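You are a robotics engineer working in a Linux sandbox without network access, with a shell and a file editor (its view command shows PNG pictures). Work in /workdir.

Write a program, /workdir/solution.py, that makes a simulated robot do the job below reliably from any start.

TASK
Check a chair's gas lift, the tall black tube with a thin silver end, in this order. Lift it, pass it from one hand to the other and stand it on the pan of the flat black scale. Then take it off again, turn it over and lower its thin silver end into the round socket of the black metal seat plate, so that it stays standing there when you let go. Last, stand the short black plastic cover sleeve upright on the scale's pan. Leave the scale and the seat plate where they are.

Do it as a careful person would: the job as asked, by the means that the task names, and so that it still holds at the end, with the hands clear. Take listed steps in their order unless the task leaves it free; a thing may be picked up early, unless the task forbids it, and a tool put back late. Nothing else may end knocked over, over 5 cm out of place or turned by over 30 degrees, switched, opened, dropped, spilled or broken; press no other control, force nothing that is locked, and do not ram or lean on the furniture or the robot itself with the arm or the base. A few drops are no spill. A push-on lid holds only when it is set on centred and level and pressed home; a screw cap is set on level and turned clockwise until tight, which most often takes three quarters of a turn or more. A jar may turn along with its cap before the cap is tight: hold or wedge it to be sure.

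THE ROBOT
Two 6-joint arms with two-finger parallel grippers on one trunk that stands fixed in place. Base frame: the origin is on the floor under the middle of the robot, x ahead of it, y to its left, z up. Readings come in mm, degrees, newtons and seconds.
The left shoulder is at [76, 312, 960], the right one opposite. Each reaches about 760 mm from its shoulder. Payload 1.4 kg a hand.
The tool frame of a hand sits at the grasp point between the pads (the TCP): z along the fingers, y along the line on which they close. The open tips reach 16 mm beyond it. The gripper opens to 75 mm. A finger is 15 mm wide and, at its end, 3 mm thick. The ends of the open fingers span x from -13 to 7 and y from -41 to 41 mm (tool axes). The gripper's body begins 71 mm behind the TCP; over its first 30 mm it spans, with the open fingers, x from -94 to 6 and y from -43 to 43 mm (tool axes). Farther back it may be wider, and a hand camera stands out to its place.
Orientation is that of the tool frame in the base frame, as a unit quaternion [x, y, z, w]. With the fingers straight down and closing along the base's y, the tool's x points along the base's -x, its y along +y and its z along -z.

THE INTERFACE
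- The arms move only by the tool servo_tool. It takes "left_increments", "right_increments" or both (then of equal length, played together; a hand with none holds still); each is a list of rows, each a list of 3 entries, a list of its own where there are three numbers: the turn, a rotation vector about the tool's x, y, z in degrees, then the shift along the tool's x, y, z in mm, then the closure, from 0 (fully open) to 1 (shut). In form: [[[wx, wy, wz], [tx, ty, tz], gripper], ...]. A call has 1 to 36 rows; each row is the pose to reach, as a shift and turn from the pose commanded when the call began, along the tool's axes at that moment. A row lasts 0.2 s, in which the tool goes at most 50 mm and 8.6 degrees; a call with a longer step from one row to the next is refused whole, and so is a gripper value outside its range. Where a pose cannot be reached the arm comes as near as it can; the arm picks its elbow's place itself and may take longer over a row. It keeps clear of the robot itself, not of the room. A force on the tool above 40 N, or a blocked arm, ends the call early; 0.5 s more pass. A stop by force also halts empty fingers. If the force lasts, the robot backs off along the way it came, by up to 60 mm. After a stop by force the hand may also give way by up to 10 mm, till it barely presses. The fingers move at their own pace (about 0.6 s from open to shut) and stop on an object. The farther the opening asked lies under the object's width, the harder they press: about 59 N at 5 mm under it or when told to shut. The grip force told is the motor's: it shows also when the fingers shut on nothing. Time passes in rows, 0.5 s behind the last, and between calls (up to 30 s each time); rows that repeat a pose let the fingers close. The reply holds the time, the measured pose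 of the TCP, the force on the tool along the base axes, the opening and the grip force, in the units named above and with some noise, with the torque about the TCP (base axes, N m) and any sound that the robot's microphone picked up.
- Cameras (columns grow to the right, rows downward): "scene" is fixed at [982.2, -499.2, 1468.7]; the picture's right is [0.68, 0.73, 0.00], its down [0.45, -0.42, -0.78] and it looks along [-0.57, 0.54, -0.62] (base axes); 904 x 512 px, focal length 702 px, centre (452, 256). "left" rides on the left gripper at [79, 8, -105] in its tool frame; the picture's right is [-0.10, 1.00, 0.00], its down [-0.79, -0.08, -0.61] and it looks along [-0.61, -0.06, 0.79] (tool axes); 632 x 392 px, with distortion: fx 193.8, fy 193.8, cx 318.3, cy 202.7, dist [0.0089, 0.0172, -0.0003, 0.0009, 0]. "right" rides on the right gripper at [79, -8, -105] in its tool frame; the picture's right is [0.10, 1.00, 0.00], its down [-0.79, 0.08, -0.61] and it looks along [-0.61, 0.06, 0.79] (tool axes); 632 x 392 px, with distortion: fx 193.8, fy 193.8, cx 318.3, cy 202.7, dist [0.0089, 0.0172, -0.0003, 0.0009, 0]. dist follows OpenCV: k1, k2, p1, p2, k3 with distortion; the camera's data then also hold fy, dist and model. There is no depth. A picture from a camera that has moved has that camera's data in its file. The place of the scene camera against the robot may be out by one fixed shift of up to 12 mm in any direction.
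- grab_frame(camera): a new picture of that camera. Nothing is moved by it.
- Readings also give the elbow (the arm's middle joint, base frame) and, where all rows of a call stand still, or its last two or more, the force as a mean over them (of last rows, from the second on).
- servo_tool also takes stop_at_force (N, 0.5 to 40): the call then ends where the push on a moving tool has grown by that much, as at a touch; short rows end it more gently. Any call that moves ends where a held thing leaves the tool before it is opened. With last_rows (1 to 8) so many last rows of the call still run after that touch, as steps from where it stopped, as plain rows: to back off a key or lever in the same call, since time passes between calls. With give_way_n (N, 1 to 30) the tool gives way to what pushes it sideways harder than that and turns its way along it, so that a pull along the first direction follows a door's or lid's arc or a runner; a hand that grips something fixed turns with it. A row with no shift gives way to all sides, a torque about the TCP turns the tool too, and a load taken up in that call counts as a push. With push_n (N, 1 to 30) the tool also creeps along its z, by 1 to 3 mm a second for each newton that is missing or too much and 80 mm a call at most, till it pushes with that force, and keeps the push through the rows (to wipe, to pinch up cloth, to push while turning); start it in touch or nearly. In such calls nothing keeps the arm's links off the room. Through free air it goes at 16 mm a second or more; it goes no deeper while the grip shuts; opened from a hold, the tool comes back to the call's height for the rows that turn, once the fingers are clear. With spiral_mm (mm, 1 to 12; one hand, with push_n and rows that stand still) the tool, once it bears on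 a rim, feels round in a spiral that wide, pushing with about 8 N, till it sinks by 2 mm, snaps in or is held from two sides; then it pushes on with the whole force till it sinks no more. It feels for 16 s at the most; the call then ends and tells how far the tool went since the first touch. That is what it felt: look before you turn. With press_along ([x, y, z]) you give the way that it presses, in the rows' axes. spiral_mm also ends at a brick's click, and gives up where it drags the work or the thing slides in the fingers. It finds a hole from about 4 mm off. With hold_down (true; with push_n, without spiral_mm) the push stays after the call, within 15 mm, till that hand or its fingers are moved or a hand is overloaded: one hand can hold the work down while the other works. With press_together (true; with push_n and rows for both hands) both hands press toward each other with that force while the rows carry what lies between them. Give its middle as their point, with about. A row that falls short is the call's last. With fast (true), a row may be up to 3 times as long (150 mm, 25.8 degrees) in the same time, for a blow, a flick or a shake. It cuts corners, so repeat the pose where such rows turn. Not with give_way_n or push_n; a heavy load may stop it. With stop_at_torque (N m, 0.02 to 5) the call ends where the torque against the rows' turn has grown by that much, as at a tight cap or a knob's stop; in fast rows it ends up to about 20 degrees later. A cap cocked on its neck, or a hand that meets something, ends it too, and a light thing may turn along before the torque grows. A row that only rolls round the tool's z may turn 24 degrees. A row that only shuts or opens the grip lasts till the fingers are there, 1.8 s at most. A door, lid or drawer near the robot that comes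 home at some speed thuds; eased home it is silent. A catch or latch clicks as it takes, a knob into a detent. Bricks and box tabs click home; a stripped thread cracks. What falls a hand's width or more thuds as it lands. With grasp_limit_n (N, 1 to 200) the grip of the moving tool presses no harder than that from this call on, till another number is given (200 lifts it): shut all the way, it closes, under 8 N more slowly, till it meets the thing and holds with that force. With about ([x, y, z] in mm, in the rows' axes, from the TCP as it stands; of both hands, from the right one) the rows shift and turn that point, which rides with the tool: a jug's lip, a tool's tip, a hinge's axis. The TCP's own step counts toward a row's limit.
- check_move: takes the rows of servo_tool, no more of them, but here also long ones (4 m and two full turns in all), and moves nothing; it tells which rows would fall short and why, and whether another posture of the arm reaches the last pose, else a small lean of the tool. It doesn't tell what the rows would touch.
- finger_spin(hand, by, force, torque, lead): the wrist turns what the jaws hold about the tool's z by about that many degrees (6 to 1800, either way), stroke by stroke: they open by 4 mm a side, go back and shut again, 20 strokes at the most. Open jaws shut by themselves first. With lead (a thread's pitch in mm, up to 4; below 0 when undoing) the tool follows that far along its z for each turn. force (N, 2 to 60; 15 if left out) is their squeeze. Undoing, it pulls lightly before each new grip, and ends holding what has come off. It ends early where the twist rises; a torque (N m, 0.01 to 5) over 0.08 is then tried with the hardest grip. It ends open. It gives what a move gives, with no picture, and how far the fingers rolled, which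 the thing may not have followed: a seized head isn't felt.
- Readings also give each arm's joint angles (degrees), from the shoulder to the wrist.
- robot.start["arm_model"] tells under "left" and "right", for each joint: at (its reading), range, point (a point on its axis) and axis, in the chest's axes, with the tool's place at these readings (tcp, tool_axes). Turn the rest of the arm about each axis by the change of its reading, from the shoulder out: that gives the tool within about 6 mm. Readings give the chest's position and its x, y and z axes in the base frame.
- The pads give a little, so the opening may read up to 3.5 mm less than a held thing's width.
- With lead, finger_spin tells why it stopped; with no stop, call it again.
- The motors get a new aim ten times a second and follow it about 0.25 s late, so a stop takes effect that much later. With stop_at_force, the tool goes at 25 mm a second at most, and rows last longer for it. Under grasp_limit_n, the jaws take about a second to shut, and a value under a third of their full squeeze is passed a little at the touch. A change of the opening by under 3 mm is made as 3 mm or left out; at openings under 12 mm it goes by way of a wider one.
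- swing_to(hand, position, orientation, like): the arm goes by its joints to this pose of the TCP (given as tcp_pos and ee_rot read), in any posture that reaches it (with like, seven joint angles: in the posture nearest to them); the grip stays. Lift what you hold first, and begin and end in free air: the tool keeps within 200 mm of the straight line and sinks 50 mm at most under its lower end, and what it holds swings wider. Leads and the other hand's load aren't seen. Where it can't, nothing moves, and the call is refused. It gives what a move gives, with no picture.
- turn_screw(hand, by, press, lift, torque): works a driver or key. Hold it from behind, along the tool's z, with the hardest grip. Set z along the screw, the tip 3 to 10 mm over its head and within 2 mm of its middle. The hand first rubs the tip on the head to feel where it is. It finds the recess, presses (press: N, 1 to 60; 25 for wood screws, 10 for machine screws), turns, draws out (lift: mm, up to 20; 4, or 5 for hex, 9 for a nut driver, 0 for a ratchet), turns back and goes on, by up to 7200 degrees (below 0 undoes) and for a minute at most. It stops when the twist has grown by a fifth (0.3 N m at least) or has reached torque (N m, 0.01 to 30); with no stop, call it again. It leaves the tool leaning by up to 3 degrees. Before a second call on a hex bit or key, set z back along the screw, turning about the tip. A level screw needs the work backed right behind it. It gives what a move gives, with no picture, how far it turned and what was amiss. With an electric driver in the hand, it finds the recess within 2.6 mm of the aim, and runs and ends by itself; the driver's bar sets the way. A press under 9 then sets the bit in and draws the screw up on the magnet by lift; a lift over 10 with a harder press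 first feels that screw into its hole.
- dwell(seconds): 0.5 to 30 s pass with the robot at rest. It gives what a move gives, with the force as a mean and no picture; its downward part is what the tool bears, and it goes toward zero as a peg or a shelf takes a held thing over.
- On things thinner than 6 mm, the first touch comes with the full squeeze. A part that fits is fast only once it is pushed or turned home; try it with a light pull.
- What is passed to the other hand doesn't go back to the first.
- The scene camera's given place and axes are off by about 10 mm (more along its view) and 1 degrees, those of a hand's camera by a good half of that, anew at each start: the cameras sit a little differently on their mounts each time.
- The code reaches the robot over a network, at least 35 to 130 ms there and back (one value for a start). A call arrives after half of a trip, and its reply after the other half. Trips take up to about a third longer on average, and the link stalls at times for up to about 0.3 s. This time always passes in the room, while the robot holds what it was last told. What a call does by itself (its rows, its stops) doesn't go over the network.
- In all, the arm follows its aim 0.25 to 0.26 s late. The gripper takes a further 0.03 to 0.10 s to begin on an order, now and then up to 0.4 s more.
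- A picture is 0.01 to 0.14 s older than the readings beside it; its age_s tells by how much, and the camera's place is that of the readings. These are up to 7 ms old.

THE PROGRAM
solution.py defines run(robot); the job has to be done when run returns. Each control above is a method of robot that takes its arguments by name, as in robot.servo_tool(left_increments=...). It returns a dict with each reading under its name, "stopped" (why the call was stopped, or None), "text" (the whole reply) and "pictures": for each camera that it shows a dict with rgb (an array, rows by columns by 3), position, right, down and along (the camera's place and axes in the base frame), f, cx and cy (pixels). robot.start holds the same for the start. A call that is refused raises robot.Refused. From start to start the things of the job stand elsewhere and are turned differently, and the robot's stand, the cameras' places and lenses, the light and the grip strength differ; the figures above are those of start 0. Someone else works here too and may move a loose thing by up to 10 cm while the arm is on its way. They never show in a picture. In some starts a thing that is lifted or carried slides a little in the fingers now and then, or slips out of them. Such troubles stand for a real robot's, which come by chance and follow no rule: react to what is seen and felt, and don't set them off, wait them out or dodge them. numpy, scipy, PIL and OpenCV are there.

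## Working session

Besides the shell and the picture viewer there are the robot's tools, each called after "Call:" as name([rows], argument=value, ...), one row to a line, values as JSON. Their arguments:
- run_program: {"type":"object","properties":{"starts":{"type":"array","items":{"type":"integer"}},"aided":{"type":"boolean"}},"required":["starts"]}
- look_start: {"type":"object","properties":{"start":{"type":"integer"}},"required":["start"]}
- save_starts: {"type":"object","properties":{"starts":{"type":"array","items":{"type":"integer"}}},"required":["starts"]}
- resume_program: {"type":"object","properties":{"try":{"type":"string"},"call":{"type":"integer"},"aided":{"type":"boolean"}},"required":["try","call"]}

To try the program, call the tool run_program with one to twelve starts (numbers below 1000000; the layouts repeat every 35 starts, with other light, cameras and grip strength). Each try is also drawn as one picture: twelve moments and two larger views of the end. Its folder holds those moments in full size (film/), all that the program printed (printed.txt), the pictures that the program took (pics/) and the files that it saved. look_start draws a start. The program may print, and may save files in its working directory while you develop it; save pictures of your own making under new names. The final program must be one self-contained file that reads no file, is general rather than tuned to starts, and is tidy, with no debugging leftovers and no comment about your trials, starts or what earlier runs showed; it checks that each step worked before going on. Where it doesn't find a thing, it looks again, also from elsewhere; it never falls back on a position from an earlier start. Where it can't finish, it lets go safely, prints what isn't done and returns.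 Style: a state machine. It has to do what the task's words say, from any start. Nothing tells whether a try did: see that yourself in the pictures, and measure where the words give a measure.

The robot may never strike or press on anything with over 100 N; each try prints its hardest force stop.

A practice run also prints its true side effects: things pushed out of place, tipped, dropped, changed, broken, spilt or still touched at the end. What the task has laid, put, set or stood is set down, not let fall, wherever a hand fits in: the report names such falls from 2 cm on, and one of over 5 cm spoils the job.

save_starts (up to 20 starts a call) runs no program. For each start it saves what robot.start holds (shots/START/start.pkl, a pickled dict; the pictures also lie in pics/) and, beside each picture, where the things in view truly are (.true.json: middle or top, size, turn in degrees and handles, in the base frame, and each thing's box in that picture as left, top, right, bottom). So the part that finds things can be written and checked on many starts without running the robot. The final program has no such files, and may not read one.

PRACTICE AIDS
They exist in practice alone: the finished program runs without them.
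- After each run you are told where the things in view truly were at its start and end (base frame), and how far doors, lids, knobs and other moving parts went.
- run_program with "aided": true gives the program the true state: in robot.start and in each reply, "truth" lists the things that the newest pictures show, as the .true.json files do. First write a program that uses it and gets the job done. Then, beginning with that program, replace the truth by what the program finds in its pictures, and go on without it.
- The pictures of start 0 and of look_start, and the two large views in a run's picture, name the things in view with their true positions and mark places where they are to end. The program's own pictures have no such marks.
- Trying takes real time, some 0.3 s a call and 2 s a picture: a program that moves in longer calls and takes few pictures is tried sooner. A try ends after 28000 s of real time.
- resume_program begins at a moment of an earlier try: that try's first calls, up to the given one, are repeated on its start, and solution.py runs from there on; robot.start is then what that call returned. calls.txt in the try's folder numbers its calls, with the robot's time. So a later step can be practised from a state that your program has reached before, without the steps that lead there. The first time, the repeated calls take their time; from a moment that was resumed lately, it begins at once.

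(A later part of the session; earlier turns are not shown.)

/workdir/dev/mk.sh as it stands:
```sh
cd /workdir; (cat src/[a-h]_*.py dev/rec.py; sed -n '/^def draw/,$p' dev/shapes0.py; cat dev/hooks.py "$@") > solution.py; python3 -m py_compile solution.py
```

```bash
cd /workdir && cat src/e_world.py
```

```text
# ---------------------------------------------------------------- what stands where

AREA = (220, 988, -768, 640)
POLE = np.array([[0, 0, 860, 0, 0, 1600, 35.0]])
HALF_TURN, HEAD_DOWN, ON_ITS_SIDE = (pose(rot(turn)) for turn in ([0, 0, 180], [180, 0, 0], [0, 90, 0]))
NO_CAPSULES = np.zeros((0, 7))
PLAIN, LIKELY = 0.62, 0.45


def spun(place, spins):
    """A place turned about its own z axis by each of some angles."""
    S = np.tile(np.eye(4), np.shape(spins) + (1, 1))
    S[..., :3, :3] = turn_about(2, spins)
    return place @ S


def lying(shape, headings):
    """Poses of a round thing on its side, with its balance point over the origin."""
    return spun(pose(None, shape.RADIUS * UP), headings) @ ON_ITS_SIDE @ pose(None, -shape.BALANCE * UP)


def upright(T):
    return bool(abs(T[2, 2]) > 0.9)


def along(T, heights):
    """Points on the axis of a thing at poses T."""
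    return T[..., None, :3, 3] + np.asarray(heights, float)[:, None] * T[..., None, :3, 2]


def slide_of(grip, mm):
    """A held thing may slide along the pads and swivel between them, but hardly anything else."""
    tight = min(mm, 4)
    return spread(mm, 0.12 * tight, 0.5 * mm, 0.08 * tight, 0.5 * mm, 0.1 * tight, about=-grip[:3, 3])


def unsure(body):
    return np.abs(body.root).max() > 3


class World:
    """The cameras and the things, kept up to date by fitting their outlines to pictures."""

    SHAPES = (Plate(), Scale(), Lift(), Cover())

    def __init__(self, robot, arms):
        self.robot, self.arms = robot, arms
        self.scene = Node(camera_pose(robot.start["pictures"]["scene"]), spread(10, 10, 10, 0.7, 0.7, 0.7))
        self.chest = Node(np.eye(4), shape=Chest())
        self.things, self.views, self.sightings = {}, {}, []
        xs, ys = np.arange(AREA[0], AREA[1], 10), np.arange(AREA[2], AREA[3], 10)
        self.cells = grid_of(xs, ys, [TABLE])
        self.bare, self.room = np.zeros((len(ys), len(xs)), bool), np.zeros((len(ys) + 2, len(xs) + 2))

    def rest(self, shape, T, mm):
        """Note that a thing rests at about this pose."""
        self.things[type(shape)] = Node(T, self.play_of(shape, T, mm), shape=shape)
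        return self.things[type(shape)]

    def forget(self, body):
        del self.things[type(body.shape)]

    def missing(self):
        return [shape for shape in self.SHAPES if type(shape) not in self.things]

    def play_of(self, shape, T, mm):
        """The ways in which a thing that rests at T may be off."""
        if shape.slab is not None:
            return spread(mm, mm, 0, 0, 0, mm / 2.5)
        if upright(T):
            return spread(mm, mm, 0, 0, 0, 0)
        axis = along(T, np.linspace(0, 1.7, 6) * shape.BALANCE)
        propped = mm * (min(self.beside(Scale, axis).min(), self.beside(Plate, axis).min()) < 0)
        return spread(mm, mm, propped, propped / 2, propped / 2, mm / 2, about=shape.BALANCE * T[:3, 2])

    def bulk(self, but=None):
        return np.concatenate([NO_CAPSULES] + [moved_capsules(body.world(), body.shape.capsules)
                                               for body in self.things.values() if body is not but])

    def beside(self, kind, points):
        """How far points lie outside a flat thing's footprint."""
        if kind not in self.things:
            return np.full(len(points), np.inf)
        body = self.things[kind]
        return (np.abs(apply(inverse(body.world()), points)[:, :2]) - body.shape.slab[:2]).max(1)

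    def seat(self, tip_height=Plate.FLOOR_HEIGHT):
        """The lift's pose head down over the socket, with its tip at a height over the table."""
        return pose(None, apply(self.things[Plate].world(), Plate.SOCKET) + (tip_height + Lift.LENGTH) * UP) @ HEAD_DOWN

    def tip(self):
        """Where the lift's tip is, from the point of the table under the socket."""
        return apply(self.things[Lift].world(), Lift.LENGTH * UP) - apply(self.things[Plate].world(), Plate.SOCKET)

    def in_socket(self):
        return self.things[Lift].parent is None and np.linalg.norm(self.tip() - Plate.FLOOR_HEIGHT * UP) < 8

    def on_pan(self, body):
        T = inverse(self.things[Scale].world()) @ body.world()
        inside = np.abs(T[:3, 3] - Scale.PAN) < np.r_[Scale.PAN_SIZE / 2 - body.shape.RADIUS + 3, 5]
        return body.parent is None and T[2, 2] > 0.9 and inside.all()

    # -- pictures

    def view(self, camera, picture=None):
        """A picture, new unless one is given, with what the robot itself hides of it."""
        picture = picture or self.robot.grab_frame(camera=camera)["pictures"][camera]
        blockers = [POLE]
        for arm in self.arms.values():
            capsules = arm.capsules(arm.q) + [0, 0, 0, 0, 0, 0, 5]
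            blockers.append(capsules[:3] if arm.name == camera else capsules)
        view = View(picture, self.scene if camera == "scene" else self.arms[camera].mount, np.concatenate(blockers))
        if camera != "scene":
            fingers, to_camera = Fingers(self.arms[camera].gap), inverse(view.node.local())
            for part in fingers.sides(fingers.BULK) + [fingers.BODY]:
                hull = cv2.convexHull(np.clip(view.pixels(apply(to_camera, part)), -2000, 2000).astype(np.int32))
                cv2.fillConvexPoly(view.clear, hull, 0)
                cv2.polylines(view.clear, [hull], True, 0, 5)
        return view

    def register_scene(self):
        """Pin the scene camera to the robot's own beam."""
        self.views = {"scene": self.view("scene")}
        sightings = [Sighting(self.views["scene"], self.chest)]
        search(sightings, [self.scene])
        refine(sightings, [self.scene])
        self.scene.commit(spread(3, 3, 3, 0.2, 0.2, 0.2))

    def calibrate_mount(self, arm, pictures):
        """Find a camera on its mount from its open fingers; gives how well they fit."""
        fingers = Node(np.eye(4), parent=arm.hand, shape=Fingers(arm.gap))
        sightings = [Sighting(View(picture, arm.mount), fingers) for picture in pictures]
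        arm.mount.reset(arm.nominal_mount, arm.mount.root)
        search(sightings, [arm.mount], ((4, 1.0), (2, 0.5), (2, 0.25), (2, 0.1)), 6000)
        refine(sightings, [arm.mount])
        arm.sample_view = self.view(arm.name, pictures[-1])
        return max(hits / count for hits, count, _ in (s.support() for s in sightings))

    def look(self, *cameras):
        """Take pictures and bring the hands and the things into line with them; gives what has been moved."""
        for arm in self.arms.values():
            if arm.load is not None:
                arm.load.commit(slide_of(arm.load.local(), min(0.3 + np.abs(arm.q - arm.seen_at).max() / 3, 4)))
            arm.before_looking()
        self.views = {camera: self.view(camera) for camera in ("scene",) + cameras}
        moved = self.follow_up([self.views["scene"]])
        self.fit()
        more = self.follow_up(list(self.views.values())) if cameras else []
        if self.reconsider() or more:
            self.fit()
        return moved + more

    def sightings_of(self, body, views=None):
        others = [b for b in self.things.values() if type(b.shape) is not type(body.shape)]
        return [Sighting(view, body, others) for view in views or self.views.values()]

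    def fit(self):
        bodies = list(self.things.values())
        self.sightings = [s for body in bodies for s in self.sightings_of(body)]
        self.sightings = [s for s in self.sightings + self.sightings_of(self.chest, [self.views["scene"]]) if s.trace() > 6]
        loose = [body for body in bodies if body.parent is None and unsure(body)]
        for body in loose:
            search([s for s in self.sightings if s.body is body and s.view.node is self.scene], [body])
        unplaced = [arm.hand for arm in self.arms.values()]
        for arm in sorted(self.arms.values(), key=lambda a: a.load is not None):
            unplaced.remove(arm.hand)
            own = [s for s in self.sightings if (s.body.rides_on(arm.hand) or s.view.node.rides_on(arm.hand))
                   and not any(s.body.rides_on(hand) for hand in unplaced)]
            if own:
                anchors = [s for s in self.sightings if s.body in loose and s.view.node is self.scene]
                search(own + anchors, [arm.hand] + loose + [body for body in bodies if body is arm.load], WIDE_SEARCH, 5000)
        refine(self.sightings, [self.scene] + [arm.hand for arm in self.arms.values()] + bodies)
        self.scene.commit(spread(0.3, 0.3, 0.3, 0.02, 0.02, 0.02))
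        for arm in self.arms.values():
            arm.after_looking()
        for body in bodies:
            body.commit(self.play_of(body.shape, body.local(), 0.4) if body.parent is None else slide_of(body.local(), 0.1))

    def shown(self, body, view):
        """The share of a thing's outline that a picture bears out; None where too little of it should show."""
        hits, count, lost = support(self.sightings_of(body, [view]))
        return hits / (count - 0.7 * lost) if count - 0.7 * lost > 25 else None

    def confirms(self, body, camera=None, share=0.55):
        """Whether one of the last pictures, or a camera's, clearly shows the thing where it is taken to be."""
        return any((self.shown(body, view) or 0) > share for name, view in self.views.items() if camera in (None, name))

    def follow_up(self, views):
        """Find again what none of the pictures shows in its place; gives what has been moved."""
        moved = []
        for body in list(self.things.values()):
            T, shape = body.world(), body.shape
            shares = {view: share for view in views if (share := self.shown(body, view)) is not None}
            astray = shares and max(shares.values()) < (0.35 if shape.slab is None else 0.65)
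            if astray and body.parent is None and T[2, 2] > -0.9 and not unsure(body):
                places = [self.find(shape, view, apply(T, shape.BALANCE * UP), not upright(T))[1] for view in shares]
                fit, place = max(((self.rating(Node(P, shape=shape), views), P) for P in places), key=lambda f: f[0])
                if fit > max(0.5, self.rating(body, views) + 0.2):
                    moved.append(self.rest(shape, place, 4).shape)
        return moved

    def reconsider(self):
        """Try whether a load has slid far in the fingers, or a flat thing lies the other way round."""
        changed = False
        for body in self.things.values():
            if body.parent is not None:
                rival = Node(body.local(), slide_of(body.local(), 16), body.parent, body.shape)
                search(self.sightings_of(rival), [rival], WIDE_SEARCH)
                refine(self.sightings_of(rival), [rival])
                root = slide_of(rival.local(), 2)
            elif body.shape.slab is not None:
                rival, root = Node(body.local() @ HALF_TURN, shape=body.shape), body.root
            else:
                continue
            if (support(self.sightings_of(rival)) - support(self.sightings_of(body))) @ [1, -0.5, 0.3] > 8:
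                body.reset(rival.local(), root)
                changed = True
        return changed

    # -- searching

    def rating(self, body, views):
        """The share of an outline that lies on edges; less where little of it shows or it isn't black."""
        sightings = self.sightings_of(body, views)
        if isinstance(body.shape, Lift) and not upright(body.world()):
            sightings += [Sighting(s.view, Node(body.world(), shape=Rod()), s.others) for s in sightings]
        hits, count, _ = support(sightings)
        dark = 1.0 if isinstance(body.shape, Scale) else min(1.0, 0.3 + max(blackness(view, body) for view in views))
        return hits / (count + 25) * dark

    def ground(self, shape, spots):
        """The heights at which a thing could rest at spots; nan where another is in the way."""
        if shape.slab is not None:
            return np.where(self.beside(Plate if isinstance(shape, Scale) else Scale, spots) > 70, TABLE, np.nan)
        heights = TABLE + Scale.HEIGHT * (self.beside(Scale, spots) < 0)
        return np.where(self.beside(Plate, spots) > (10 if isinstance(shape, Cover) else -45), heights, np.nan)

    def find(self, shape, view, near=None, fallen=False):
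        """Search for a thing, all over or near a point; gives how well the best place fits, and its pose."""
        area = AREA if near is None else (near[0] - 128, near[0] + 127, near[1] - 128, near[1] + 127)
        two_ways = shape.slab is not None or fallen
        rests = lying(shape, np.arange(0, 180, 8)) if fallen else spun(np.eye(4), np.arange(0, 180 if two_ways else 1, 6))
        fits = [(0.0, np.eye(4))]
        for T in scan(view, shape, rests, area, lambda spots: self.ground(shape, spots)):
            middle = apply(T, shape.BALANCE * UP * fallen)
            for start in (T, turned(T, HALF_TURN[:3, :3], middle))[:1 + two_ways]:
                body = Node(start, np.c_[self.play_of(shape, start, 9), spread(0, 0, 3, 0, 0, 0)], shape=shape)
                sighting = self.sightings_of(body, [view])
                if fallen:
                    search(sighting, [body], tries=800)
                refine(sighting, [body], (6, 4, 2))
                fits.append((self.rating(body, [view]), shifted(body.world(), -3 * body.z[-1] * UP)))
        return max(fits, key=lambda fit: fit[0])

    def seek(self, shape, view):
        """Search a picture for a thing that may stand, lie or sit in the socket."""
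        fits = [self.find(shape, view)]
        if isinstance(shape, Lift) and Plate in self.things:
            fits.append((self.rating(Node(self.seat(), shape=shape), [view]), self.seat()))
        if shape.slab is None and max(fit for fit, _ in fits) < 0.75:
            fits.append(self.find(shape, view, fallen=True))
        return max(fits, key=lambda fit: fit[0])

    # -- the table

    def map_table(self, view):
        """Note the cells that a picture shows to be bare table: those that look like most of it."""
        beside = np.minimum(self.beside(Scale, self.cells), self.beside(Plate, self.cells))
        seen = view.sees(self.cells, self.bulk() + [0, 0, 0, 0, 0, 0, 3]) & (beside > 0)
        seen &= apply(inverse(self.things[Scale].world()), self.cells)[:, 1] > -Scale.slab[1]
        near = seen & (beside < 150)
        if near.sum() > 80:
            colours = np.log(cv2.blur(view.rgb, (3, 3))[view.index(view.project(self.cells))] + 8.0)
            off = colours - np.median(colours[near], axis=0)
            bright = off.mean(1)
            alike = (np.abs(bright + 0.1) < 0.45) & (np.abs(off - bright[:, None]).max(1) < 0.08)
            self.bare |= (seen & alike).reshape(self.bare.shape)
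            self.room = 10 * cv2.distanceTransform(np.pad(cv2.medianBlur(self.bare.astype(np.uint8), 3), 1), cv2.DIST_L2, 5) - 5

    def elbow_room(self, points):
        """How far points lie from anything that is not known to be bare table."""
        index = np.rint((points[..., :2] - self.cells[0, :2]) / 10).astype(int) + 1
        index = np.clip(index, 0, np.array(self.room.shape[::-1]) - 1)
        return self.room[index[..., 1], index[..., 0]]
```

```bash
cd /workdir && cat src/f_plan.py src/g_hands.py
```

```text
# ---------------------------------------------------------------- choosing postures and ways

FINGERS, LOAD = slice(4, 8), slice(14, None)
CLUTTER_HEIGHT, ENOUGH = 110.0, 15.0


def box_distance(capsules, T, low, high):
    """Distances from capsules to a box given in the frame T."""
    a, b = apply(inverse(T), capsules[..., :3]), apply(inverse(T), capsules[..., 3:6])
    points = a[..., None, :] + np.linspace(0, 1, 6)[:, None] * (b - a)[..., None, :]
    outside = np.maximum(low - points, points - high)
    distance = np.linalg.norm(np.maximum(outside, 0), axis=-1) + np.minimum(outside.max(-1), 0)
    return distance.min(-1) - capsules[..., 6]


def capsule_distance(moving, fixed):
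    """Distances from each moving capsule to the nearest fixed one."""
    m = moving[..., None, :]
    if len(fixed) == 0:
        return np.full(moving.shape[:-1], np.inf)
    return (segment_distance(m[..., :3], m[..., 3:6], fixed[:, :3], fixed[:, 3:6]) - m[..., 6] - fixed[:, 6]).min(-1)


def rooms(world, arm, q, load=None, gap=None, skip=None, other_q=None):
    """For each capsule of an arm at postures: the room to what is flat, and to everything else."""
    own = arm.capsules(q, gap, load)
    moving = own[..., 1:, :]
    fixed = [POLE, arm.other.capsules(arm.other.q if other_q is None else other_q) + [0, 0, 0, 0, 0, 0, 6]]
    below = np.minimum(moving[..., 2], moving[..., 5]) - moving[..., 6] - TABLE
    for body in world.things.values():
        if body is not arm.load and body is not skip:
            fixed.append(moved_capsules(body.world(), body.shape.capsules))
            if body.shape.slab is not None:
                below = np.minimum(below, box_distance(moving, body.world(), -body.shape.slab, body.shape.slab))
    room = capsule_distance(moving, np.concatenate(fixed))
    room[..., 1:] = np.minimum(room[..., 1:], box_distance(moving[..., 1:, :], np.eye(4), Chest.LOW, Chest.HIGH))
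    ahead, behind = own[..., 13:, None, :], own[..., None, :3, :]
    fold = segment_distance(ahead[..., :3], ahead[..., 3:6], behind[..., :3], behind[..., 3:6]) - ahead[..., 6] - behind[..., 6]
    room[..., 12:] = np.minimum(room[..., 12:], fold.min(-1))
    return below, room


def clearance(world, arm, q):
    """The least room round an arm and its load at postures."""
    return np.minimum(*rooms(world, arm, q, arm.carried())).min(-1)


def headroom(world, arm, q):
    """How far an arm and its load stay from what may stand where the table isn't known to be bare."""
    capsules = arm.capsules(q, load=arm.carried())[..., 3:, :]
    ends = capsules[..., :6].reshape(capsules.shape[:-1] + (2, 3))
    if Lift in world.things:
        room = np.maximum(ends[..., 2] - TABLE - CLUTTER_HEIGHT, world.elbow_room(ends))
    else:
        room = ends[..., 2] - TABLE - Lift.LENGTH
    return (room.min(-1) - capsules[..., 6]).min(-1)


def find_way(world, arm, goal):
    """Postures that lead to the goal with room to spare; less of it is asked near both ends."""
    def room_at(q):
        return np.stack([clearance(world, arm, q), headroom(world, arm, q)], -1)

    def clear(a, b):
        q = between(a, b)
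        away = np.abs(q[:, None] - ends).max(-1)
        need = (end_room - 3 + away[..., None] * [0.8, 1.5]).min(1)
        return (room_at(q) >= np.minimum(need, margins)).all()

    ends = np.array([arm.q, goal])
    end_room = room_at(ends)
    for margins in ((28, 10), (22, -np.inf), (12, -np.inf)):
        way = [goal] if clear(arm.q, goal) else detour(arm, goal, clear)
        if way:
            return way
    raise Trouble(f"the {arm.name} arm finds no clear way")


def detour(arm, goal, clear, turns=700):
    """Grow trees of postures from both ends until they meet, and cut the way's corners."""
    random, start = np.random.default_rng(1), arm.q
    trees = [[[start]], [[goal]]]
    for turn in range(turns):
        grown, facing = trees[turn % 2], trees[1 - turn % 2]
        aim = start + random.uniform() * (goal - start) + random.normal(size=6) * min(8 + turn / 10, 50)
        aim = np.clip(aim, arm.kin.low + 8, arm.kin.high - 8)
        branch = min(grown, key=lambda b: np.abs(b[-1] - aim).sum())
        aim = branch[-1] + (aim - branch[-1]) * min(1, random.uniform(8, 30) / np.abs(aim - branch[-1]).max())
        if ease_of(arm, aim, arm.carried()) < 4 or not clear(branch[-1], aim):
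            continue
        grown.append(branch + [aim])
        other = min(facing, key=lambda b: np.abs(b[-1] - aim).sum())
        if clear(aim, other[-1]):
            way = grown[-1] + other[::-1] if turn % 2 == 0 else other + grown[-1][::-1]
            kept = [0]
            while kept[-1] < len(way) - 1:
                last = kept[-1]
                kept.append(next(k for k in range(len(way) - 1, last, -1) if k == last + 1 or clear(way[last], way[k])))
            return [way[k] for k in kept[1:]]
    return None


def grip_of(height, dip, depth=0.0, flipped=False):
    """The pose in the tool frame of an upright round thing, taken with dipped fingers.

    The grasp point is at a height and a depth beyond the thing's axis; flipped gives the grip
    that has dipped fingers when the thing is upside down."""
    R = (HEAD_DOWN[:3, :3] if flipped else np.eye(3)) @ tool_axes(0.0, dip)
    return inverse(pose(R, [depth, 0, height]))


def raised(T, mm):
    T = np.array(T)
    T[..., 2, 3] += mm
    return T


def backed(T, mm):
    return T @ pose(None, [0, 0, -mm])


def ease_of(arm, q, load=None):
    """The degrees left to a joint limit, a straight elbow or a wrist that lines up two joints."""
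    bend = q[..., 2] + 90 - arm.kin.crank
    slack = np.minimum(arm.kin.slack(q), arm.kin.slack(q + arm.sag(q, load)))
    return np.min([slack, 78 - np.abs(q[..., 4]), (bend + 2) / 3], axis=0)


def ease(arm, T, load=None):
    """How easy tool poses are; below zero they are out of reach."""
    q, short = arm.posture_for(T)
    return np.minimum(ease_of(arm, q, load) - short / 2, ENOUGH)


def rate(world, arm, stages, cost=0.0, most=1200, **situation):
    """Score ways of doing something; each stage is (tool poses, load), with one pose for each way.

    The score is the least ease or half the least room, up to ENOUGH, less the cost. The fingers
    and the load need less room, and the load may rest on what is flat."""
    score = np.min([ease(arm, T, load) for T, load in stages], axis=0)
    order = np.argsort(np.where(score > 0, cost - score, np.inf))[:most]
    for T, load in stages:
        below, room = rooms(world, arm, arm.posture_for(T[order])[0], load, **situation)
        below[:, FINGERS] *= 4
        below[:, LOAD] += 100
        room[:, FINGERS] *= 1.5
        room[:, LOAD] *= 2
        score[order] = np.minimum(score[order], np.minimum(below, room).min(-1) / 2)
    return np.where((score > 0) & np.isin(np.arange(len(score)), order), score - cost, -np.inf)


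def strain(arm, T):
    """A small cost that favours straight wrists and short moves."""
    q = arm.posture_for(T)[0]
    return 0.03 * np.abs(q[..., 4]) + 0.01 * np.abs(q - arm.q).max(-1)


def lookout(world, arm, points, other_q):
    """A posture from which an arm's camera sees points well, across the scene camera's line of sight."""
    random, count, middle = np.random.default_rng(1), 8000, points.mean(0)
    heading, dip = random.uniform(-180, 180, count), random.uniform(12, 70, count)
    sight, distance = tool_axes(heading, dip)[..., 2], random.uniform(200, 600, count)
    T = np.tile(np.eye(4), (count, 1, 1))
    T[:, :3, :3] = tool_axes(heading + random.uniform(-40, 40, count), dip + random.uniform(5, 40, count))
    eyes = middle - distance[:, None] * sight
    T[:, :3, 3] = eyes - T[:, :3, :3] @ arm.mount.local()[:3, 3]
    easy = ease(arm, T) > 8
    T, eyes, heading, distance = T[easy], eyes[easy], heading[easy], distance[easy]
    q = arm.posture_for(T)[0]
    other = arm.other.capsules(other_q, load=arm.other.carried())
    below, room = rooms(world, arm, q, other_q=other_q)
    room = np.min([below - 20, room, capsule_distance(arm.capsules(q)[:, 1:], other) - 25], axis=(0, 2))
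    local = np.einsum("nji,nkj->nki", (T @ arm.mount.local())[:, :3, :3], points - eyes[:, None])
    seen = arm.sample_view.clear[arm.sample_view.index(arm.sample_view.pixels(local))] > 0
    blockers = np.r_[other[:14], world.bulk(arm.other.load)]
    blockers = blockers[(segment_distance(points[:, None], points[:, None], blockers[:, :3], blockers[:, 3:6]) > blockers[:, 6]).all(0)]
    gaps = segment_distance(eyes[:, None, None], points[None, :, None], blockers[:, :3], blockers[:, 3:6]) - blockers[:, 6]
    score = (seen & (gaps.min(-1) > 8)).mean(1) ** 2 / (distance + 150) * (room > 32) * (headroom(world, arm, q) > 12)
    score *= 0.25 + np.abs(np.sin(np.radians(heading) - np.arctan2(*(middle - world.scene.world()[:3, 3])[1::-1])))
    return q[(score * (1 - np.abs(q - arm.q).max(-1) / 900)).argmax()] if score.any() else None


# ---------------------------------------------------------------- taking and putting

SPINS, LEANS = np.arange(-180, 180, 3.0), np.array([0, -6, 6, -12, 12.0])
STANDOFF, HOVER = 70.0, 45.0


def spins_for(T):
    """The turns about a thing's own axis from which a hand may come."""
    if upright(T):
        return SPINS
    down = T[:3, :3].T @ -UP
    return np.degrees(np.arctan2(down[1], down[0])) + np.r_[LEANS, -20, 20, -28, 28]


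def levelled(shape, T):
    """The nearest pose in which a thing truly stands or lies, and the point that it is turned about."""
    if upright(T):
        return turned(T, align(T[:3, 2], UP * np.sign(T[2, 2])), T[:3, 3]), T[:3, 3]
    middle = apply(T, shape.BALANCE * UP)
    return turned(T, align(T[:3, 2], T[:3, 2] * [1, 1, 0]), middle), middle


class Hands:
    """The skills that the job is made of."""

    PARKED = np.array([42, -15, 0, 85, 0, 0.0])

    def __init__(self, robot):
        self.robot = robot
        self.left, self.right = Arm(robot, "left"), Arm(robot, "right")
        self.left.other, self.right.other = self.right, self.left
        self.arms = (self.left, self.right)
        self.world = World(robot, {arm.name: arm for arm in self.arms})

    def mirrored(self, arm, q):
        """A posture of the left arm, for either."""
        return np.array(q, float) * ([1] * 6 if arm is self.left else [-1, 1, 1, 1, -1, -1])

    def go(self, arm, q):
        """Move to a posture by a clear way, more gently with a load."""
        if np.abs(q - arm.q).max() > 1.5:
            arm.follow(find_way(self.world, arm, q), *((32.0, 6.0) if arm.load is None else (24.0, 4.5)))

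    def park(self, arm):
        self.go(arm, self.mirrored(arm, self.PARKED))

    def draw_back(self, arm):
        """Take a hand, with what it holds, straight away from what it is close to."""
        here = arm.hand.world()
        moves = [raised(here, HOVER), raised(backed(here, HOVER / 2), HOVER / 2)]
        for T in [backed(here, STANDOFF), backed(here, HOVER)] * (arm.load is None) + moves:
            room = clearance(self.world, arm, np.array([arm.q, arm.posture_for(T)[0]]))
            if ease(arm, T, arm.carried()) > -3 and room[1] > min(room[0] - 3, 5):
                return arm.line(T)

    # -- looking

    def look(self, *arms):
        """Look with the scene camera and those of some arms; things that have gone astray are trouble."""
        for arm in self.arms:
            if arm.load is not None and not arm.holds():
                raise Trouble(f"the {arm.load.shape.name} has left the fingers")
        moved = self.world.look(*(arm.name for arm in arms))
        if moved:
            raise Trouble(f"the {moved[0].name} has been moved")

    def sight(self, body, arm, *watchers):
        """Look, and look again with an open mind, until an arm's camera bears out where a thing is."""
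        for doubt, share in ((0, 0.58), (2.5, 0.52), (4, 0.45)):
            if doubt:
                arm.loosen(doubt)
                if body.parent is not None:
                    body.commit(slide_of(body.local(), 4 * doubt))
            self.look(arm, *watchers)
            blind = self.world.shown(body, self.world.views[arm.name]) is None
            if self.world.confirms(body, None if blind or body.parent is not None else arm.name, share):
                return
        if body.parent is None:
            self.world.forget(body)
        raise Trouble(f"the {body.shape.name} isn't seen where it should be")

    def watch(self, arm, points, other_q):
        """Bring an arm's camera to where it sees points, out of the way of a posture of the other arm."""
        q = lookout(self.world, arm, points, other_q)
        if q is not None:
            self.go(arm, q)

    # -- taking

    def hold_for(self, arm, body, grips):
        """The best way for an arm to take a thing with one of some (grip, cost): score, grip, spin."""
        best, spins = (-np.inf, None, None), spins_for(body.world())
        for grip, cost in sorted(grips, key=lambda g: g[1]):
            if ENOUGH - cost > best[0]:
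                T = spun(body.world(), spins) @ inverse(grip)
                stages = [(T, None), (backed(T, STANDOFF), None), (raised(T, HOVER), (body.shape, grip))]
                score = rate(self.world, arm, stages, cost + strain(arm, T), gap=75, skip=body,
                             other_q=self.mirrored(arm.other, self.PARKED))
                best = max(best, (score.max(), grip, spins[score.argmax()]), key=lambda hold: hold[0])
        return best

    def close_on(self, arm, body, grip, spin):
        """Come up to a thing in steps, correcting by sight, and close the fingers on it."""
        def goal(back):
            return arm.pose_at(arm.posture_for(backed(spun(body.world(), spin) @ inverse(grip), back))[0])

        width = 2 * (Lift.ROD if inverse(grip)[2, 3] > Lift.TUBE else body.shape.RADIUS)
        watchers = [arm.other] * (body.parent is not None)
        above = raised(goal(STANDOFF), HOVER)
        if not watchers and gap_between(arm.hand.world(), above)[0] > 100 and ease(arm, above) > 2:
            if clearance(self.world, arm, arm.posture_for(above)[0]) > 25:
                self.go(arm, arm.posture_for(above)[0])
                self.look(arm)
        self.go(arm, arm.posture_for(goal(STANDOFF))[0])
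        for back in (STANDOFF, 32.0, 0.0):
            if back < STANDOFF:
                arm.line(goal(back), free=back > 0)
            self.sight(body, arm, *watchers)
            for _ in range(3):
                off = apply(inverse(goal(back)), arm.hand.world()[:3, 3])
                if abs(off[1]) > np.clip((75 - width) / 6, 1.3, 3.5) or np.linalg.norm(off) > (4 if back == 0 else 8):
                    arm.line(goal(back), 8.0, free=back > 0)
        arm.grip(1.0, grasp_limit_n=body.shape.SQUEEZE)
        if not width - 9 < arm.gap < width + 5:
            raise Trouble(f"the {arm.name} fingers didn't close on the {body.shape.name}")
        grip = inverse(arm.hand.world()) @ body.world()
        grip = turned(grip, align(grip[:3, 2], grip[:3, 2] * [1, 0, 1]), apply(grip, inverse(grip)[2, 3] * UP))
        grip[1, 3] = 0
        body.parent, arm.load = arm.hand, body
        body.reset(grip, slide_of(grip, 2.0))

    def take(self, arm, body, grip, spin):
        self.park(arm.other)
        self.close_on(arm, body, grip, spin)
        play({arm: arm.shift_load(1.0)})
        arm.line(raised(arm.hand.world(), HOVER))
        self.sight(body, arm)

    # -- putting

    def place_for(self, arm, places, cost):
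        """The best of some places for what an arm holds."""
        T, load = places @ inverse(arm.load.local()), arm.carried()
        stages = [(T, load), (raised(T, HOVER), load), (backed(T, STANDOFF), None)]
        score = rate(self.world, arm, stages, cost + strain(arm, T), gap=75)
        if not np.isfinite(score).any():
            raise Trouble(f"the {arm.name} arm has no place for the {arm.load.shape.name}")
        return places[score.argmax()]

    def put(self, arm, place):
        """Set what an arm holds down at a place, let go and draw back; gives the thing at rest."""
        body = arm.load
        self.go(arm, arm.posture_for(raised(place @ inverse(body.local()), HOVER))[0])
        self.sight(body, arm)
        arm.line(raised(place @ inverse(body.local()), 14))
        self.look(arm)
        self.touch_down(arm, place)
        height = levelled(body.shape, place)[1][2]
        arm.hand.measured(levelled(body.shape, body.world())[1], height, 1.5)
        arm.after_looking()
        self.look(arm)
        T, point = levelled(body.shape, body.world())
        if gap_between(T, body.world())[1] > 3:
            arm.line(T @ inverse(body.local()), 6.0, free=False)
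        return self.let_go(arm, raised(T, height - point[2]), 5)

    def touch_down(self, arm, place, depths=(9, 18, 28, 40)):
        """Lower a load onto a place until something bears it, and leave its weight to that."""
        body = arm.load
        for depth in depths:
            T = raised(place @ inverse(body.local()), -depth)
            arm.line(T, 7.0, free=False)
            if arm.hand.world()[2, 3] > T[2, 3] + 5:
                reached = shifted(place, levelled(body.shape, body.world())[1] - levelled(body.shape, place)[1])
                return play({arm: arm.shift_load(0.0, raised(reached @ inverse(body.local()), -1.5))})
        raise Trouble(f"nothing bears the {body.shape.name}")

    def let_go(self, arm, T, mm):
        """Open the fingers on a thing that rests within some mm of T, draw back and see that it stays."""
        shape, arm.load = arm.load.shape, None
        body = self.world.rest(shape, T, mm)
        arm.grip(0.0)
        arm.loosen(0.8)
        arm.line(backed(arm.hand.world(), STANDOFF))
        self.sight(body, arm)
        return body
```

```bash
cd /workdir && cat src/h_job.py dev/hooks.py dev/rec.py
```

```text
# ---------------------------------------------------------------- the job

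# Grips, each with a cost. ROD_UP and ROD_DOWN take the tube so that the hand is at ease with that end up or down.
BY_THE_ROD = [(grip_of(235, dip, 6), cost) for dip, cost in ((40, 0), (28, 4), (52, 4))]
ROD_UP = [(grip_of(128, dip, depth), (dip - 18) / 3 - (depth + 2) / 2) for dip in (18, 30) for depth in (-2, -9)]
ROD_DOWN = [(grip_of(112, dip, depth, True), abs(dip - 18) / 4 - (depth + 2) / 2) for dip in (18, 11, 27) for depth in (-2, -9)]
ROUND_THE_COVER = [(grip_of(height, dip, depth), (45 - dip) / 8 + 3 - depth)
                   for height, dip in ((34, 45), (40, 34), (47, 26), (56, 21)) for depth in (3, -3, -9, -14, -18, -22, -26)]


class Job(Hands):
    """A state machine: each state is a method that gives the next one.

    Most of them return to decide, which goes by how things stand, so the work is taken up again
    at the right step after any trouble."""

    AGAINST_THE_ROOM = ([0, -10, -20, 15, 0, 0], [40, -10, -15, 25, 0, 0], [20, -5, -10, 40, 0, 0])
    OVER_THE_TABLE = ([-12, 8, -10, 85, 0, 0], [24, 12, -12, 85, 0, 0], [0, 30, -38, 85, 0, 0], [55, 0, -10, 85, 0, 0])
    MOST_STEPS, MOST_TROUBLES = 70, 14

    def __init__(self, robot):
        super().__init__(robot)
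        self.passed = self.weighed = self.seated = self.covered = False

    @property
    def lift(self):
        return self.world.things[Lift]

    @property
    def cover(self):
        return self.world.things[Cover]

    @property
    def holder(self):
        return next((arm for arm in self.arms if arm.load is not None), None)

    def run(self):
        state, troubles = self.survey, 0
        for _ in range(self.MOST_STEPS):
            try:
                state = state()
            except MISHAPS as trouble:
                print(f"Trouble in {state.__name__}: {trouble}")
                state, troubles = self.recover, troubles + 1
            if state is None:
                return print("The gas lift is weighed and stands in the socket; the cover sleeve stands on the scale.")
            if troubles > self.MOST_TROUBLES:
                break
        self.give_up()

    def decide(self):
        world, arm = self.world, self.holder
        if world.missing():
            return self.search
        if not world.bare.any():
            return self.chart
        self.seated = self.weighed and world.in_socket()
        self.covered = self.covered and self.seated and world.on_pan(self.cover)
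        if arm is None:
            return self.inspect if self.covered else self.take_cover if self.seated else self.take_lift
        if arm.load is self.cover:
            return self.stand_cover
        rod_down, height = arm.load.local()[0, 2] > 0, inverse(arm.load.local())[2, 3]
        if rod_down:
            return self.insert if self.weighed else self.lay_down
        if not self.passed:
            return self.pass_over if arm is self.left and height > Lift.TUBE else self.stand_aside
        return self.lay_down if self.weighed and abs(height - Lift.BALANCE) < 35 else self.weigh

    # -- finding things

    def survey(self):
        """Calibrate the cameras and find the things in the scene camera's picture."""
        world = self.world
        world.register_scene()
        for shape in world.missing():
            fit, T = world.find(shape, world.views["scene"])
            if fit > PLAIN:
                world.rest(shape, T, 6)
        self.look()
        for arm in self.arms:
            pictures, postures = [self.robot.start["pictures"][arm.name]], list(self.AGAINST_THE_ROOM)
            while world.calibrate_mount(arm, pictures) < 0.88 and postures:
                self.go(arm, self.mirrored(arm, postures.pop()))
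                pictures.append(self.robot.grab_frame(camera=arm.name)["pictures"][arm.name])
        self.look(*self.arms)
        return self.decide

    def search(self):
        """Look for what is missing with all cameras, from here and then from elsewhere."""
        world = self.world
        guesses = {shape: (LIKELY, None) for shape in world.missing()}
        for arm, q in [(None, None)] + [(arm, q) for q in self.OVER_THE_TABLE for arm in self.arms]:
            if arm is not None and arm.load is None:
                self.park(arm.other)
                self.go(arm, self.mirrored(arm, q))
            self.look(*self.arms)
            for shape in world.missing():
                for view in world.views.values():
                    guesses[shape] = max(guesses[shape], world.seek(shape, view), key=lambda guess: guess[0])
                if guesses[shape][0] > PLAIN:
                    world.rest(shape, guesses[shape][1], 10)
            if not world.missing():
                break
        for shape in world.missing():
            if guesses[shape][1] is None:
                raise Trouble(f"the {shape.name} isn't to be found")
            world.rest(shape, guesses[shape][1], 10)
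        self.look(*self.arms)
        return self.decide

    def chart(self):
        """Map the bare table, where the lift can be laid down for a new grip."""
        for q in self.OVER_THE_TABLE[:2]:
            for view in self.world.views.values():
                self.world.map_table(view)
            self.go(self.right, self.mirrored(self.right, q))
            self.look(self.right)
        self.world.map_table(self.world.views["right"])
        return self.decide

    # -- the gas lift

    def grips_for_the_socket(self):
        """ROD_DOWN, with the costs raised by how hard each grip makes it to reach the socket."""
        seat = spun(self.world.seat(), SPINS)
        return [(grip, cost + ENOUGH - ease(self.right, seat @ inverse(grip), (self.lift.shape, grip)).max())
                for grip, cost in ROD_DOWN]

    def take_lift(self):
        left, right, stands = self.left, self.right, upright(self.lift.world())
        if self.passed:
            ways = [(right, self.grips_for_the_socket())] * (self.weighed and not stands)
            ways += [(right, ROD_UP), (right, ROD_DOWN), (left, ROD_UP), (left, ROD_DOWN)]
        else:
            ways = [(left, BY_THE_ROD)] * stands + [(left, ROD_UP), (right, ROD_UP), (left, ROD_DOWN), (right, ROD_DOWN)]
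        for arm, grips in ways:
            _, grip, spin = self.hold_for(arm, self.lift, grips)
            if grip is not None:
                if arm is left:
                    self.passed = self.weighed = False
                self.take(arm, self.lift, grip, spin)
                return self.decide
        raise Trouble("no hand reaches the gas lift")

    def pan_places(self, shape, spins):
        """Places on the pan, and a cost that grows toward its edge."""
        spots = grid_of(*[np.linspace(-1, 1, 9) * (half - shape.RADIUS - 8) for half in Scale.PAN_SIZE / 2], [0])
        places = [spun(pose(None, apply(self.world.things[Scale].world(), Scale.PAN + spot)), spins) for spot in spots]
        return np.concatenate(places), np.repeat(np.linalg.norm(spots, axis=1) / 5, len(spins))

    def pass_over(self):
        """The left hand holds the lift by its rod over the scale, and the right one takes the tube."""
        world, giver, taker, lift, grip = self.world, self.left, self.right, self.lift, ROD_UP[0][0]

        def take_over(place, giver_q):
            T = spun(place, SPINS) @ inverse(grip)
            cost = strain(taker, T) - ease(taker, raised(T, -60), (lift.shape, grip))
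            return rate(world, taker, [(T, None), (backed(T, STANDOFF), None)], cost, gap=75, skip=lift, other_q=giver_q)

        self.park(taker)
        places, cost = self.pan_places(lift.shape, SPINS[::2])
        score = rate(world, taker, [(places @ inverse(grip), (lift.shape, grip))], cost, skip=lift, other_q=self.PARKED)
        options = []
        for rise in (65, 105):
            place = raised(pose(None, places[score.argmax(), :3, 3]), rise)
            T = spun(place, SPINS[::3]) @ inverse(lift.local())
            given = rate(world, giver, [(T, giver.carried()), (backed(T, STANDOFF), None)], strain(giver, T) + rise / 10)
            options += [(easy + take_over(place, q).max(), q) for easy, q in zip(given, giver.posture_for(T)[0]) if easy > -np.inf]
        best, q = max(options, key=lambda option: option[0], default=(-np.inf, None))
        if best == -np.inf:
            raise Trouble("the hands find no place to meet")
        self.go(giver, q)
        self.sight(lift, giver)
        self.close_on(taker, lift, grip, SPINS[take_over(lift.world(), giver.q).argmax()])
        giver.load = None
        play({giver: giver.shift_load(0.0), taker: taker.shift_load(1.0)})
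        giver.grip(0.0)
        self.passed = True
        giver.line(backed(giver.hand.world(), STANDOFF))
        self.sight(lift, taker, giver)
        return self.decide

    def weigh(self):
        self.park(self.left)
        lift = self.put(self.right, self.place_for(self.right, *self.pan_places(self.lift.shape, SPINS)))
        self.right.wait(8)
        self.weighed = self.weighed or self.world.on_pan(lift)
        return self.decide

    def free_place(self, arm, stand, taker, grip):
        """A place on the bare table for what an arm holds, where an arm can take it with another grip."""
        world, shape = self.world, arm.load.shape
        spots = world.cells[world.elbow_room(world.cells) > 30][::7 if stand else 2]
        places = np.tile(spun(np.eye(4), SPINS[::3]) if stand else lying(shape, np.arange(0, 360, 7.5)), (len(spots), 1, 1, 1))
        places[..., :3, 3] += spots[:, None]
        room = world.elbow_room(along(places, shape.BALANCE * np.array([0.1, 0.6, 1.1, 1.55, 2.35])))
        bulk_room = room[..., :4].min(-1)
        cost = np.maximum(90 - bulk_room, 0) / 12 + np.maximum(40 - room[..., 4], 0) / 15
        cost -= 2.0 * world.views["scene"].frames(places[..., :3, 3])
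        if stand:
            cost = cost - ease(taker, places @ inverse(grip), (shape, grip)).max(1, keepdims=True)
            return self.place_for(arm, places.reshape(-1, 4, 4), cost.ravel())
        places, cost = places[bulk_room > 30], cost[bulk_room > 30]
        grasps = [spun(places, lean) @ inverse(grip) for lean in LEANS[:3]]
        cost = cost - np.max([np.minimum(ease(taker, T), ease(taker, raised(T, HOVER), (shape, grip))) - abs(lean) / 3
                              for T, lean in zip(grasps, LEANS)], axis=0)
        keep, fingers = np.argsort(cost)[:6000], arm.load.local()[2, :3]
        spin = -np.degrees(np.arctan2(fingers[1], fingers[0]))
        return self.place_for(arm, np.concatenate([spun(places[keep], spin + lean) for lean in LEANS]),
                              np.concatenate([cost[keep] + abs(lean) / 3 for lean in LEANS]))

    def stand_aside(self):
        """Stand the lift where the left hand can take it by the rod."""
        self.put(self.holder, self.free_place(self.holder, True, self.left, BY_THE_ROD[0][0]))
        return self.decide

    def lay_down(self):
        """Lay the lift on the table, to take it the other way round."""
        grip = min(self.grips_for_the_socket() if self.weighed else ROD_UP, key=lambda g: g[1])[0]
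        self.put(self.holder, self.free_place(self.holder, False, self.holder, grip))
        return self.decide

    def insert(self):
        """Lower the rod into the socket, with the left camera watching, and let go."""
        arm, lift, world = self.right, self.lift, self.world
        T = spun(world.seat(), SPINS) @ inverse(lift.local())
        stages = [(raised(T, 75), arm.carried()), (T, None), (backed(T, STANDOFF), None)]
        score = rate(world, arm, stages, strain(arm, T), gap=75, other_q=self.PARKED)
        if not np.isfinite(score).any():
            raise Trouble("the right arm doesn't reach the socket")
        spin = SPINS[score.argmax()]

        def goal(tip_height, aside=0.0):
            return shifted(spun(world.seat(tip_height), spin), aside) @ inverse(lift.local())

        points = along(world.seat(Plate.RIM_HEIGHT), np.linspace(30, Lift.LENGTH, 6))
        self.watch(self.left, points, arm.posture_for(goal(Plate.RIM_HEIGHT))[0])
        self.go(arm, arm.posture_for(goal(Plate.RIM_HEIGHT + HOVER))[0])
        self.sight(lift, *self.arms[::-1])
        self.find_socket(goal)
        for _ in range(3):
            arm.line(goal(Plate.FLOOR_HEIGHT - 3), 7.0, free=False)
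            play({arm: arm.shift_load(0.0)})
            arm.tremble()
            self.look(*self.arms)
            if np.linalg.norm(world.tip() - Plate.FLOOR_HEIGHT * UP) < 5:
                self.let_go(arm, world.seat(), 1.5)
                return self.decide
        raise Trouble("the rod sticks in the socket")

    def find_socket(self, goal, pecks=12):
        """Aim the rod's tip by sight and dip it; where it meets the rim, try again a little to the side.

        A tip that is pressed on the rim slides away from the shoulder, so the aim is a little short."""
        arm, world = self.right, self.world
        inward = unit((arm.kin.foot - world.seat()[:3, 3]) * [1, 1, 0])

        def postures(*heights):
            return [arm.posture_for(goal(Plate.RIM_HEIGHT + height, aside))[0] for height in heights]

        for peck in range(pecks):
            aside = 0.7 * inward + 0.55 * np.sqrt(peck) * turn_about(2, 137.5 * peck)[:, 0]
            for _ in range(5):
                arm.run_up(*postures(18, 5))
                if np.linalg.norm((world.tip() - aside)[:2]) < 1.5:
                    self.look(*self.arms)
                    if np.linalg.norm((world.tip() - aside)[:2]) < 0.7:
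                        break
            arm.go_on(*postures(world.tip()[2] - Plate.RIM_HEIGHT, -11))
            self.look(*self.arms)
            if world.tip()[2] < Plate.RIM_HEIGHT - 4 and np.linalg.norm(world.tip()[:2]) < 6:
                return
        raise Trouble("the rod doesn't find the socket")

    # -- the cover sleeve

    def take_cover(self):
        holds = [(arm, *self.hold_for(arm, self.cover, ROUND_THE_COVER)) for arm in self.arms]
        arm, _, grip, spin = max(holds, key=lambda hold: hold[1])
        if grip is None:
            raise Trouble("no hand reaches the cover sleeve")
        self.take(arm, self.cover, grip, spin)
        return self.decide

    def stand_cover(self):
        arm = self.holder
        self.put(arm, self.place_for(arm, *self.pan_places(self.cover.shape, SPINS)))
        self.covered = True
        return self.decide

    # -- the end, and trouble

    def inspect(self):
        """With the hands clear, see that both things still stand where they should."""
        for arm in self.arms:
            self.park(arm)
        self.look(*self.arms)
        for arm, body in ((self.right, self.lift), (self.left, self.cover)):
            if not self.world.confirms(body):
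                self.watch(arm, along(body.world(), np.linspace(0.3, 1.5, 4) * body.shape.BALANCE), arm.other.q)
                self.sight(body, arm)
                self.park(arm)
        return None if self.world.in_socket() and self.world.on_pan(self.cover) else self.decide

    def recover(self):
        """Let things come to rest, free the hands and see how things stand."""
        self.left.wait(5)
        for arm in self.arms:
            if arm.load is not None and not arm.holds():
                self.world.forget(arm.load)
                arm.load, arm.bearing = None, 0.0
        for arm in sorted(self.arms, key=lambda a: a.load is not None):
            if arm.load is not None:
                play({arm: arm.shift_load(1.0)})
            elif arm.closure:
                arm.grip(0.0)
            if self.world.missing() or clearance(self.world, arm, arm.q) < 25:
                self.draw_back(arm)
        self.look(*self.arms)
        return self.decide

    def give_up(self):
        """Set down what is held, take the hands away and tell what is left to do."""
        arm = self.holder
        if arm is not None:
            with suppress(*MISHAPS):
                grip = arm.load.local()
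                self.put(arm, self.free_place(arm, arm.load.shape.LENGTH < 100, arm, grip))
        if self.holder is not None:
            with suppress(*MISHAPS):
                self.touch_down(arm, arm.load.world(), np.arange(15, 400, 15))
            self.world.forget(arm.load)
            arm.load, arm.bearing = None, 0.0
        for arm in self.arms:
            with suppress(*MISHAPS):
                arm.grip(0.0)
                self.draw_back(arm)
                self.park(arm)
        steps = {"passing the gas lift from hand to hand": self.passed, "standing it on the scale": self.weighed,
                 "standing it in the socket": self.seated, "standing the cover sleeve on the scale": self.covered}
        print("Not done:", "; ".join(step for step, done in steps.items() if not done) or "the last check")


def run(robot):
    Job(robot).run()

# ---- development hooks
import traceback as _tb, functools as _ft, sys as _sys
np.set_printoptions(suppress=True,linewidth=200,precision=1)
import builtins as _bi
_dbg=[]
def print(*a):
    _dbg.append(' '.join(map(str,a)))
    e=_sys.exc_info()[1]
    if e is not None and not isinstance(e,Trouble): _dbg.append('  '+_tb.format_exc().replace('\n','\n  '))
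def _f(v): return '['+' '.join(f'{x:.1f}' for x in np.ravel(v))+']'
_look=World.look
def _hook_look(W,*c):
    t0=_tm.process_time(); out=_look(W,*c); r=W.robot; n=len(r.log)-1
    tr={}
    for e in r.log[-len(c)-1:]:
        for t in e[2].get('truth',[]): tr[t['name']]=t
    s=f'  L{n} '+''.join(x[0] for x in W.views)+' '+' '.join(k.name[:2]+':'+'/'.join('-' if a is None else f'{a*100:.0f}' for a in [W.shown(b,v) for v in W.views.values()]) for k,b in W.things.items())
    held=any(a.load is not None for a in W.arms.values())
    for k,name,mid in((Lift,'gas lift',145),(Cover,'gas lift cover',31)):
        if k in W.things and (k is Lift)!=(Lift in W.things and Plate in W.things and W.in_socket() and (held or W.things[Lift].parent is None and _state[0] in('take_cover','stand_cover','inspect'))):
            b=W.things[k]; T=b.world(); p=apply(T,[0,0,mid]); s+=f' | {_f(p)} t{angle_between(T[:3,2],UP):.1f}'
            if name in tr: s+=f" err {_f(p-tr[name]['centre'])} {tr[name]['tilt']}"
            if b.parent: G=inverse(b.local()); s+=f' s{G[2,3]:.0f} dip{-np.degrees(np.arcsin(G[2,2])):.0f} dep{G[:2,3]@unit(G[:2,2]):.0f}'
            if k is Lift and T[2,2]<-.9 and Plate in W.things: s+=' tip '+_f(W.tip())
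    print(s+f' {_tm.process_time()-t0:.1f}s')
    cv2.imwrite(f'v{n:03d}.jpg',np.hstack([cv2.copyMakeBorder(draw(v,W.sightings,z=1),0,512-v.rgb.shape[0],0,0,0) for v in W.views.values()])[...,::-1])
    return out
World.look=_hook_look
def _wrap(cls,name,after=None,before=None):
    f=getattr(cls,name)
    @_ft.wraps(f)
    def g(s,*a,**k):
        if before: before(s,*a)
        out=f(s,*a,**k)
        if after: after(s,out,*a)
        return out
    setattr(cls,name,g)
def _pose_err(a,T): H=a.hand.world(); return _f(H[:3,3]-T[:3,3])+_f(rotvec(H[:3,:3]@T[:3,:3].T))
def _tip(a):
    if a.load is not None and isinstance(a.load.shape,Lift) and a.load.world()[2,2]<-.9: return ' tip '+_f(_job[0].world.tip())
    return ''
_wrap(Arm,'line',lambda a,o,T,*r:print(f'  {len(a.robot.log)-1} line',a.name[0],_pose_err(a,T)+_tip(a)))
_wrap(Arm,'grip',lambda a,o,c:print(f'  {len(a.robot.log)-1} grip',a.name[0],c,a.gap))
_wrap(Arm,'follow',lambda a,o,p,mm=28,*r:mm>20 and print(f'  {len(a.robot.log)-1} go',a.name[0],len(p),np.round(p[-1]).astype(int).tolist(),_pose_err(a,a.pose_at(p[-1]))))
_wrap(Hands,'hold_for',lambda s,o,a,*r:print('  hold',a.name,round(o[0],1),None if o[1] is None else _f(inverse(o[1])[:3,3])+f' dip {-np.degrees(np.arcsin(inverse(o[1])[2,2])):.0f}'))
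_wrap(World,'find',lambda s,o,sh,*r:print('  find',sh.name,round(o[0],2),_f(o[1][:3,3])+_f(o[1][:3,2])))
_wrap(World,'reconsider',lambda s,o:o and print('  reconsidered'))
_wrap(World,'calibrate_mount',lambda s,o,a,v:print('  mount',a.name,round(o,2),_f(a.mount.root@a.mount.z)))
_state=['']; _job=[None]
def _enter(s,n):
    _state[0]=n; print('STATE',n,len(s.left.robot.log)-1,'t',max(e[2].get('t',0) for e in s.left.robot.log))
for _n in 'survey search chart take_lift pass_over weigh stand_aside lay_down insert take_cover stand_cover inspect recover give_up'.split():
    _wrap(Job,_n,before=lambda s,_n=_n:_enter(s,_n))
def run(robot):
    robot=Recorder(robot); job=None
    try:
        job=_job[0]=Job(robot); job.run()
    except Exception: print('EXC',_tb.format_exc().splitlines()[-1]); print('  '+_tb.format_exc().replace('\n','\n  '))
    finally:
        robot.save()
        if job:
            W=job.world; cv2.imwrite('bare.png',W.bare.T[::-1,::-1].astype(np.uint8)*255)
            for a in job.arms: print(' ',a.name,'law',_f(a.law.T*10),'err',_f(a.error))
        open('dbg.txt','w').write('\n'.join(_dbg)+'\n')
        _bi.print('\n'.join(l[:110] for l in _dbg if not l.startswith((' ','STATE'))).replace('The gas lift is weighed and stands in the socket; the cover sleeve stands on the scale.','OK')[-600:])

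# ---- development recorder
import pickle as _pk, time as _tm
class Recorder:
    def __init__(s, robot):
        s._r = robot; s.start = robot.start; s.Refused = robot.Refused; s.log = [('start', {}, s._slim(robot.start), None)]; s.tag=None
    def _slim(s, out):
        o = {k: v for k, v in out.items() if k != 'pictures'}
        o['pictures'] = {}
        for c, p in dict(out.get('pictures') or {}).items():
            o['pictures'][c] = dict(p)
        return o
    def __getattr__(s, name):
        f = getattr(s._r, name)
        def g(*a, **k):
            t=_tm.time(); out = f(*a, **k)
            o = s._slim(out); o['real']=_tm.time()-t
            s.log.append((name, k, o, s.tag))
            return out
        return g
    def save(s, name='log.pkl'):
        _pk.dump(s.log, open(name, 'wb'))
```

```bash
cd /workdir && sh dev/mk.sh && cat dev/show.sh && tail -5 solution.py
```

```text
#!/bin/sh
# show.sh RUN FROM TO : debug lines
sed -n "/$2/,/$3/p" /workdir/runs/$1*/dbg.txt | grep -v '^$' | sed 's/ [0-9.]*s$//' | cut -c1-${W:-230}
        if job:
            W=job.world; cv2.imwrite('bare.png',W.bare.T[::-1,::-1].astype(np.uint8)*255)
            for a in job.arms: print(' ',a.name,'law',_f(a.law.T*10),'err',_f(a.error))
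        open('dbg.txt','w').write('\n'.join(_dbg)+'\n')
        _bi.print('\n'.join(l[:110] for l in _dbg if not l.startswith((' ','STATE'))).replace('The gas lift is weighed and stands in the socket; the cover sleeve stands on the scale.','OK')[-600:])
```

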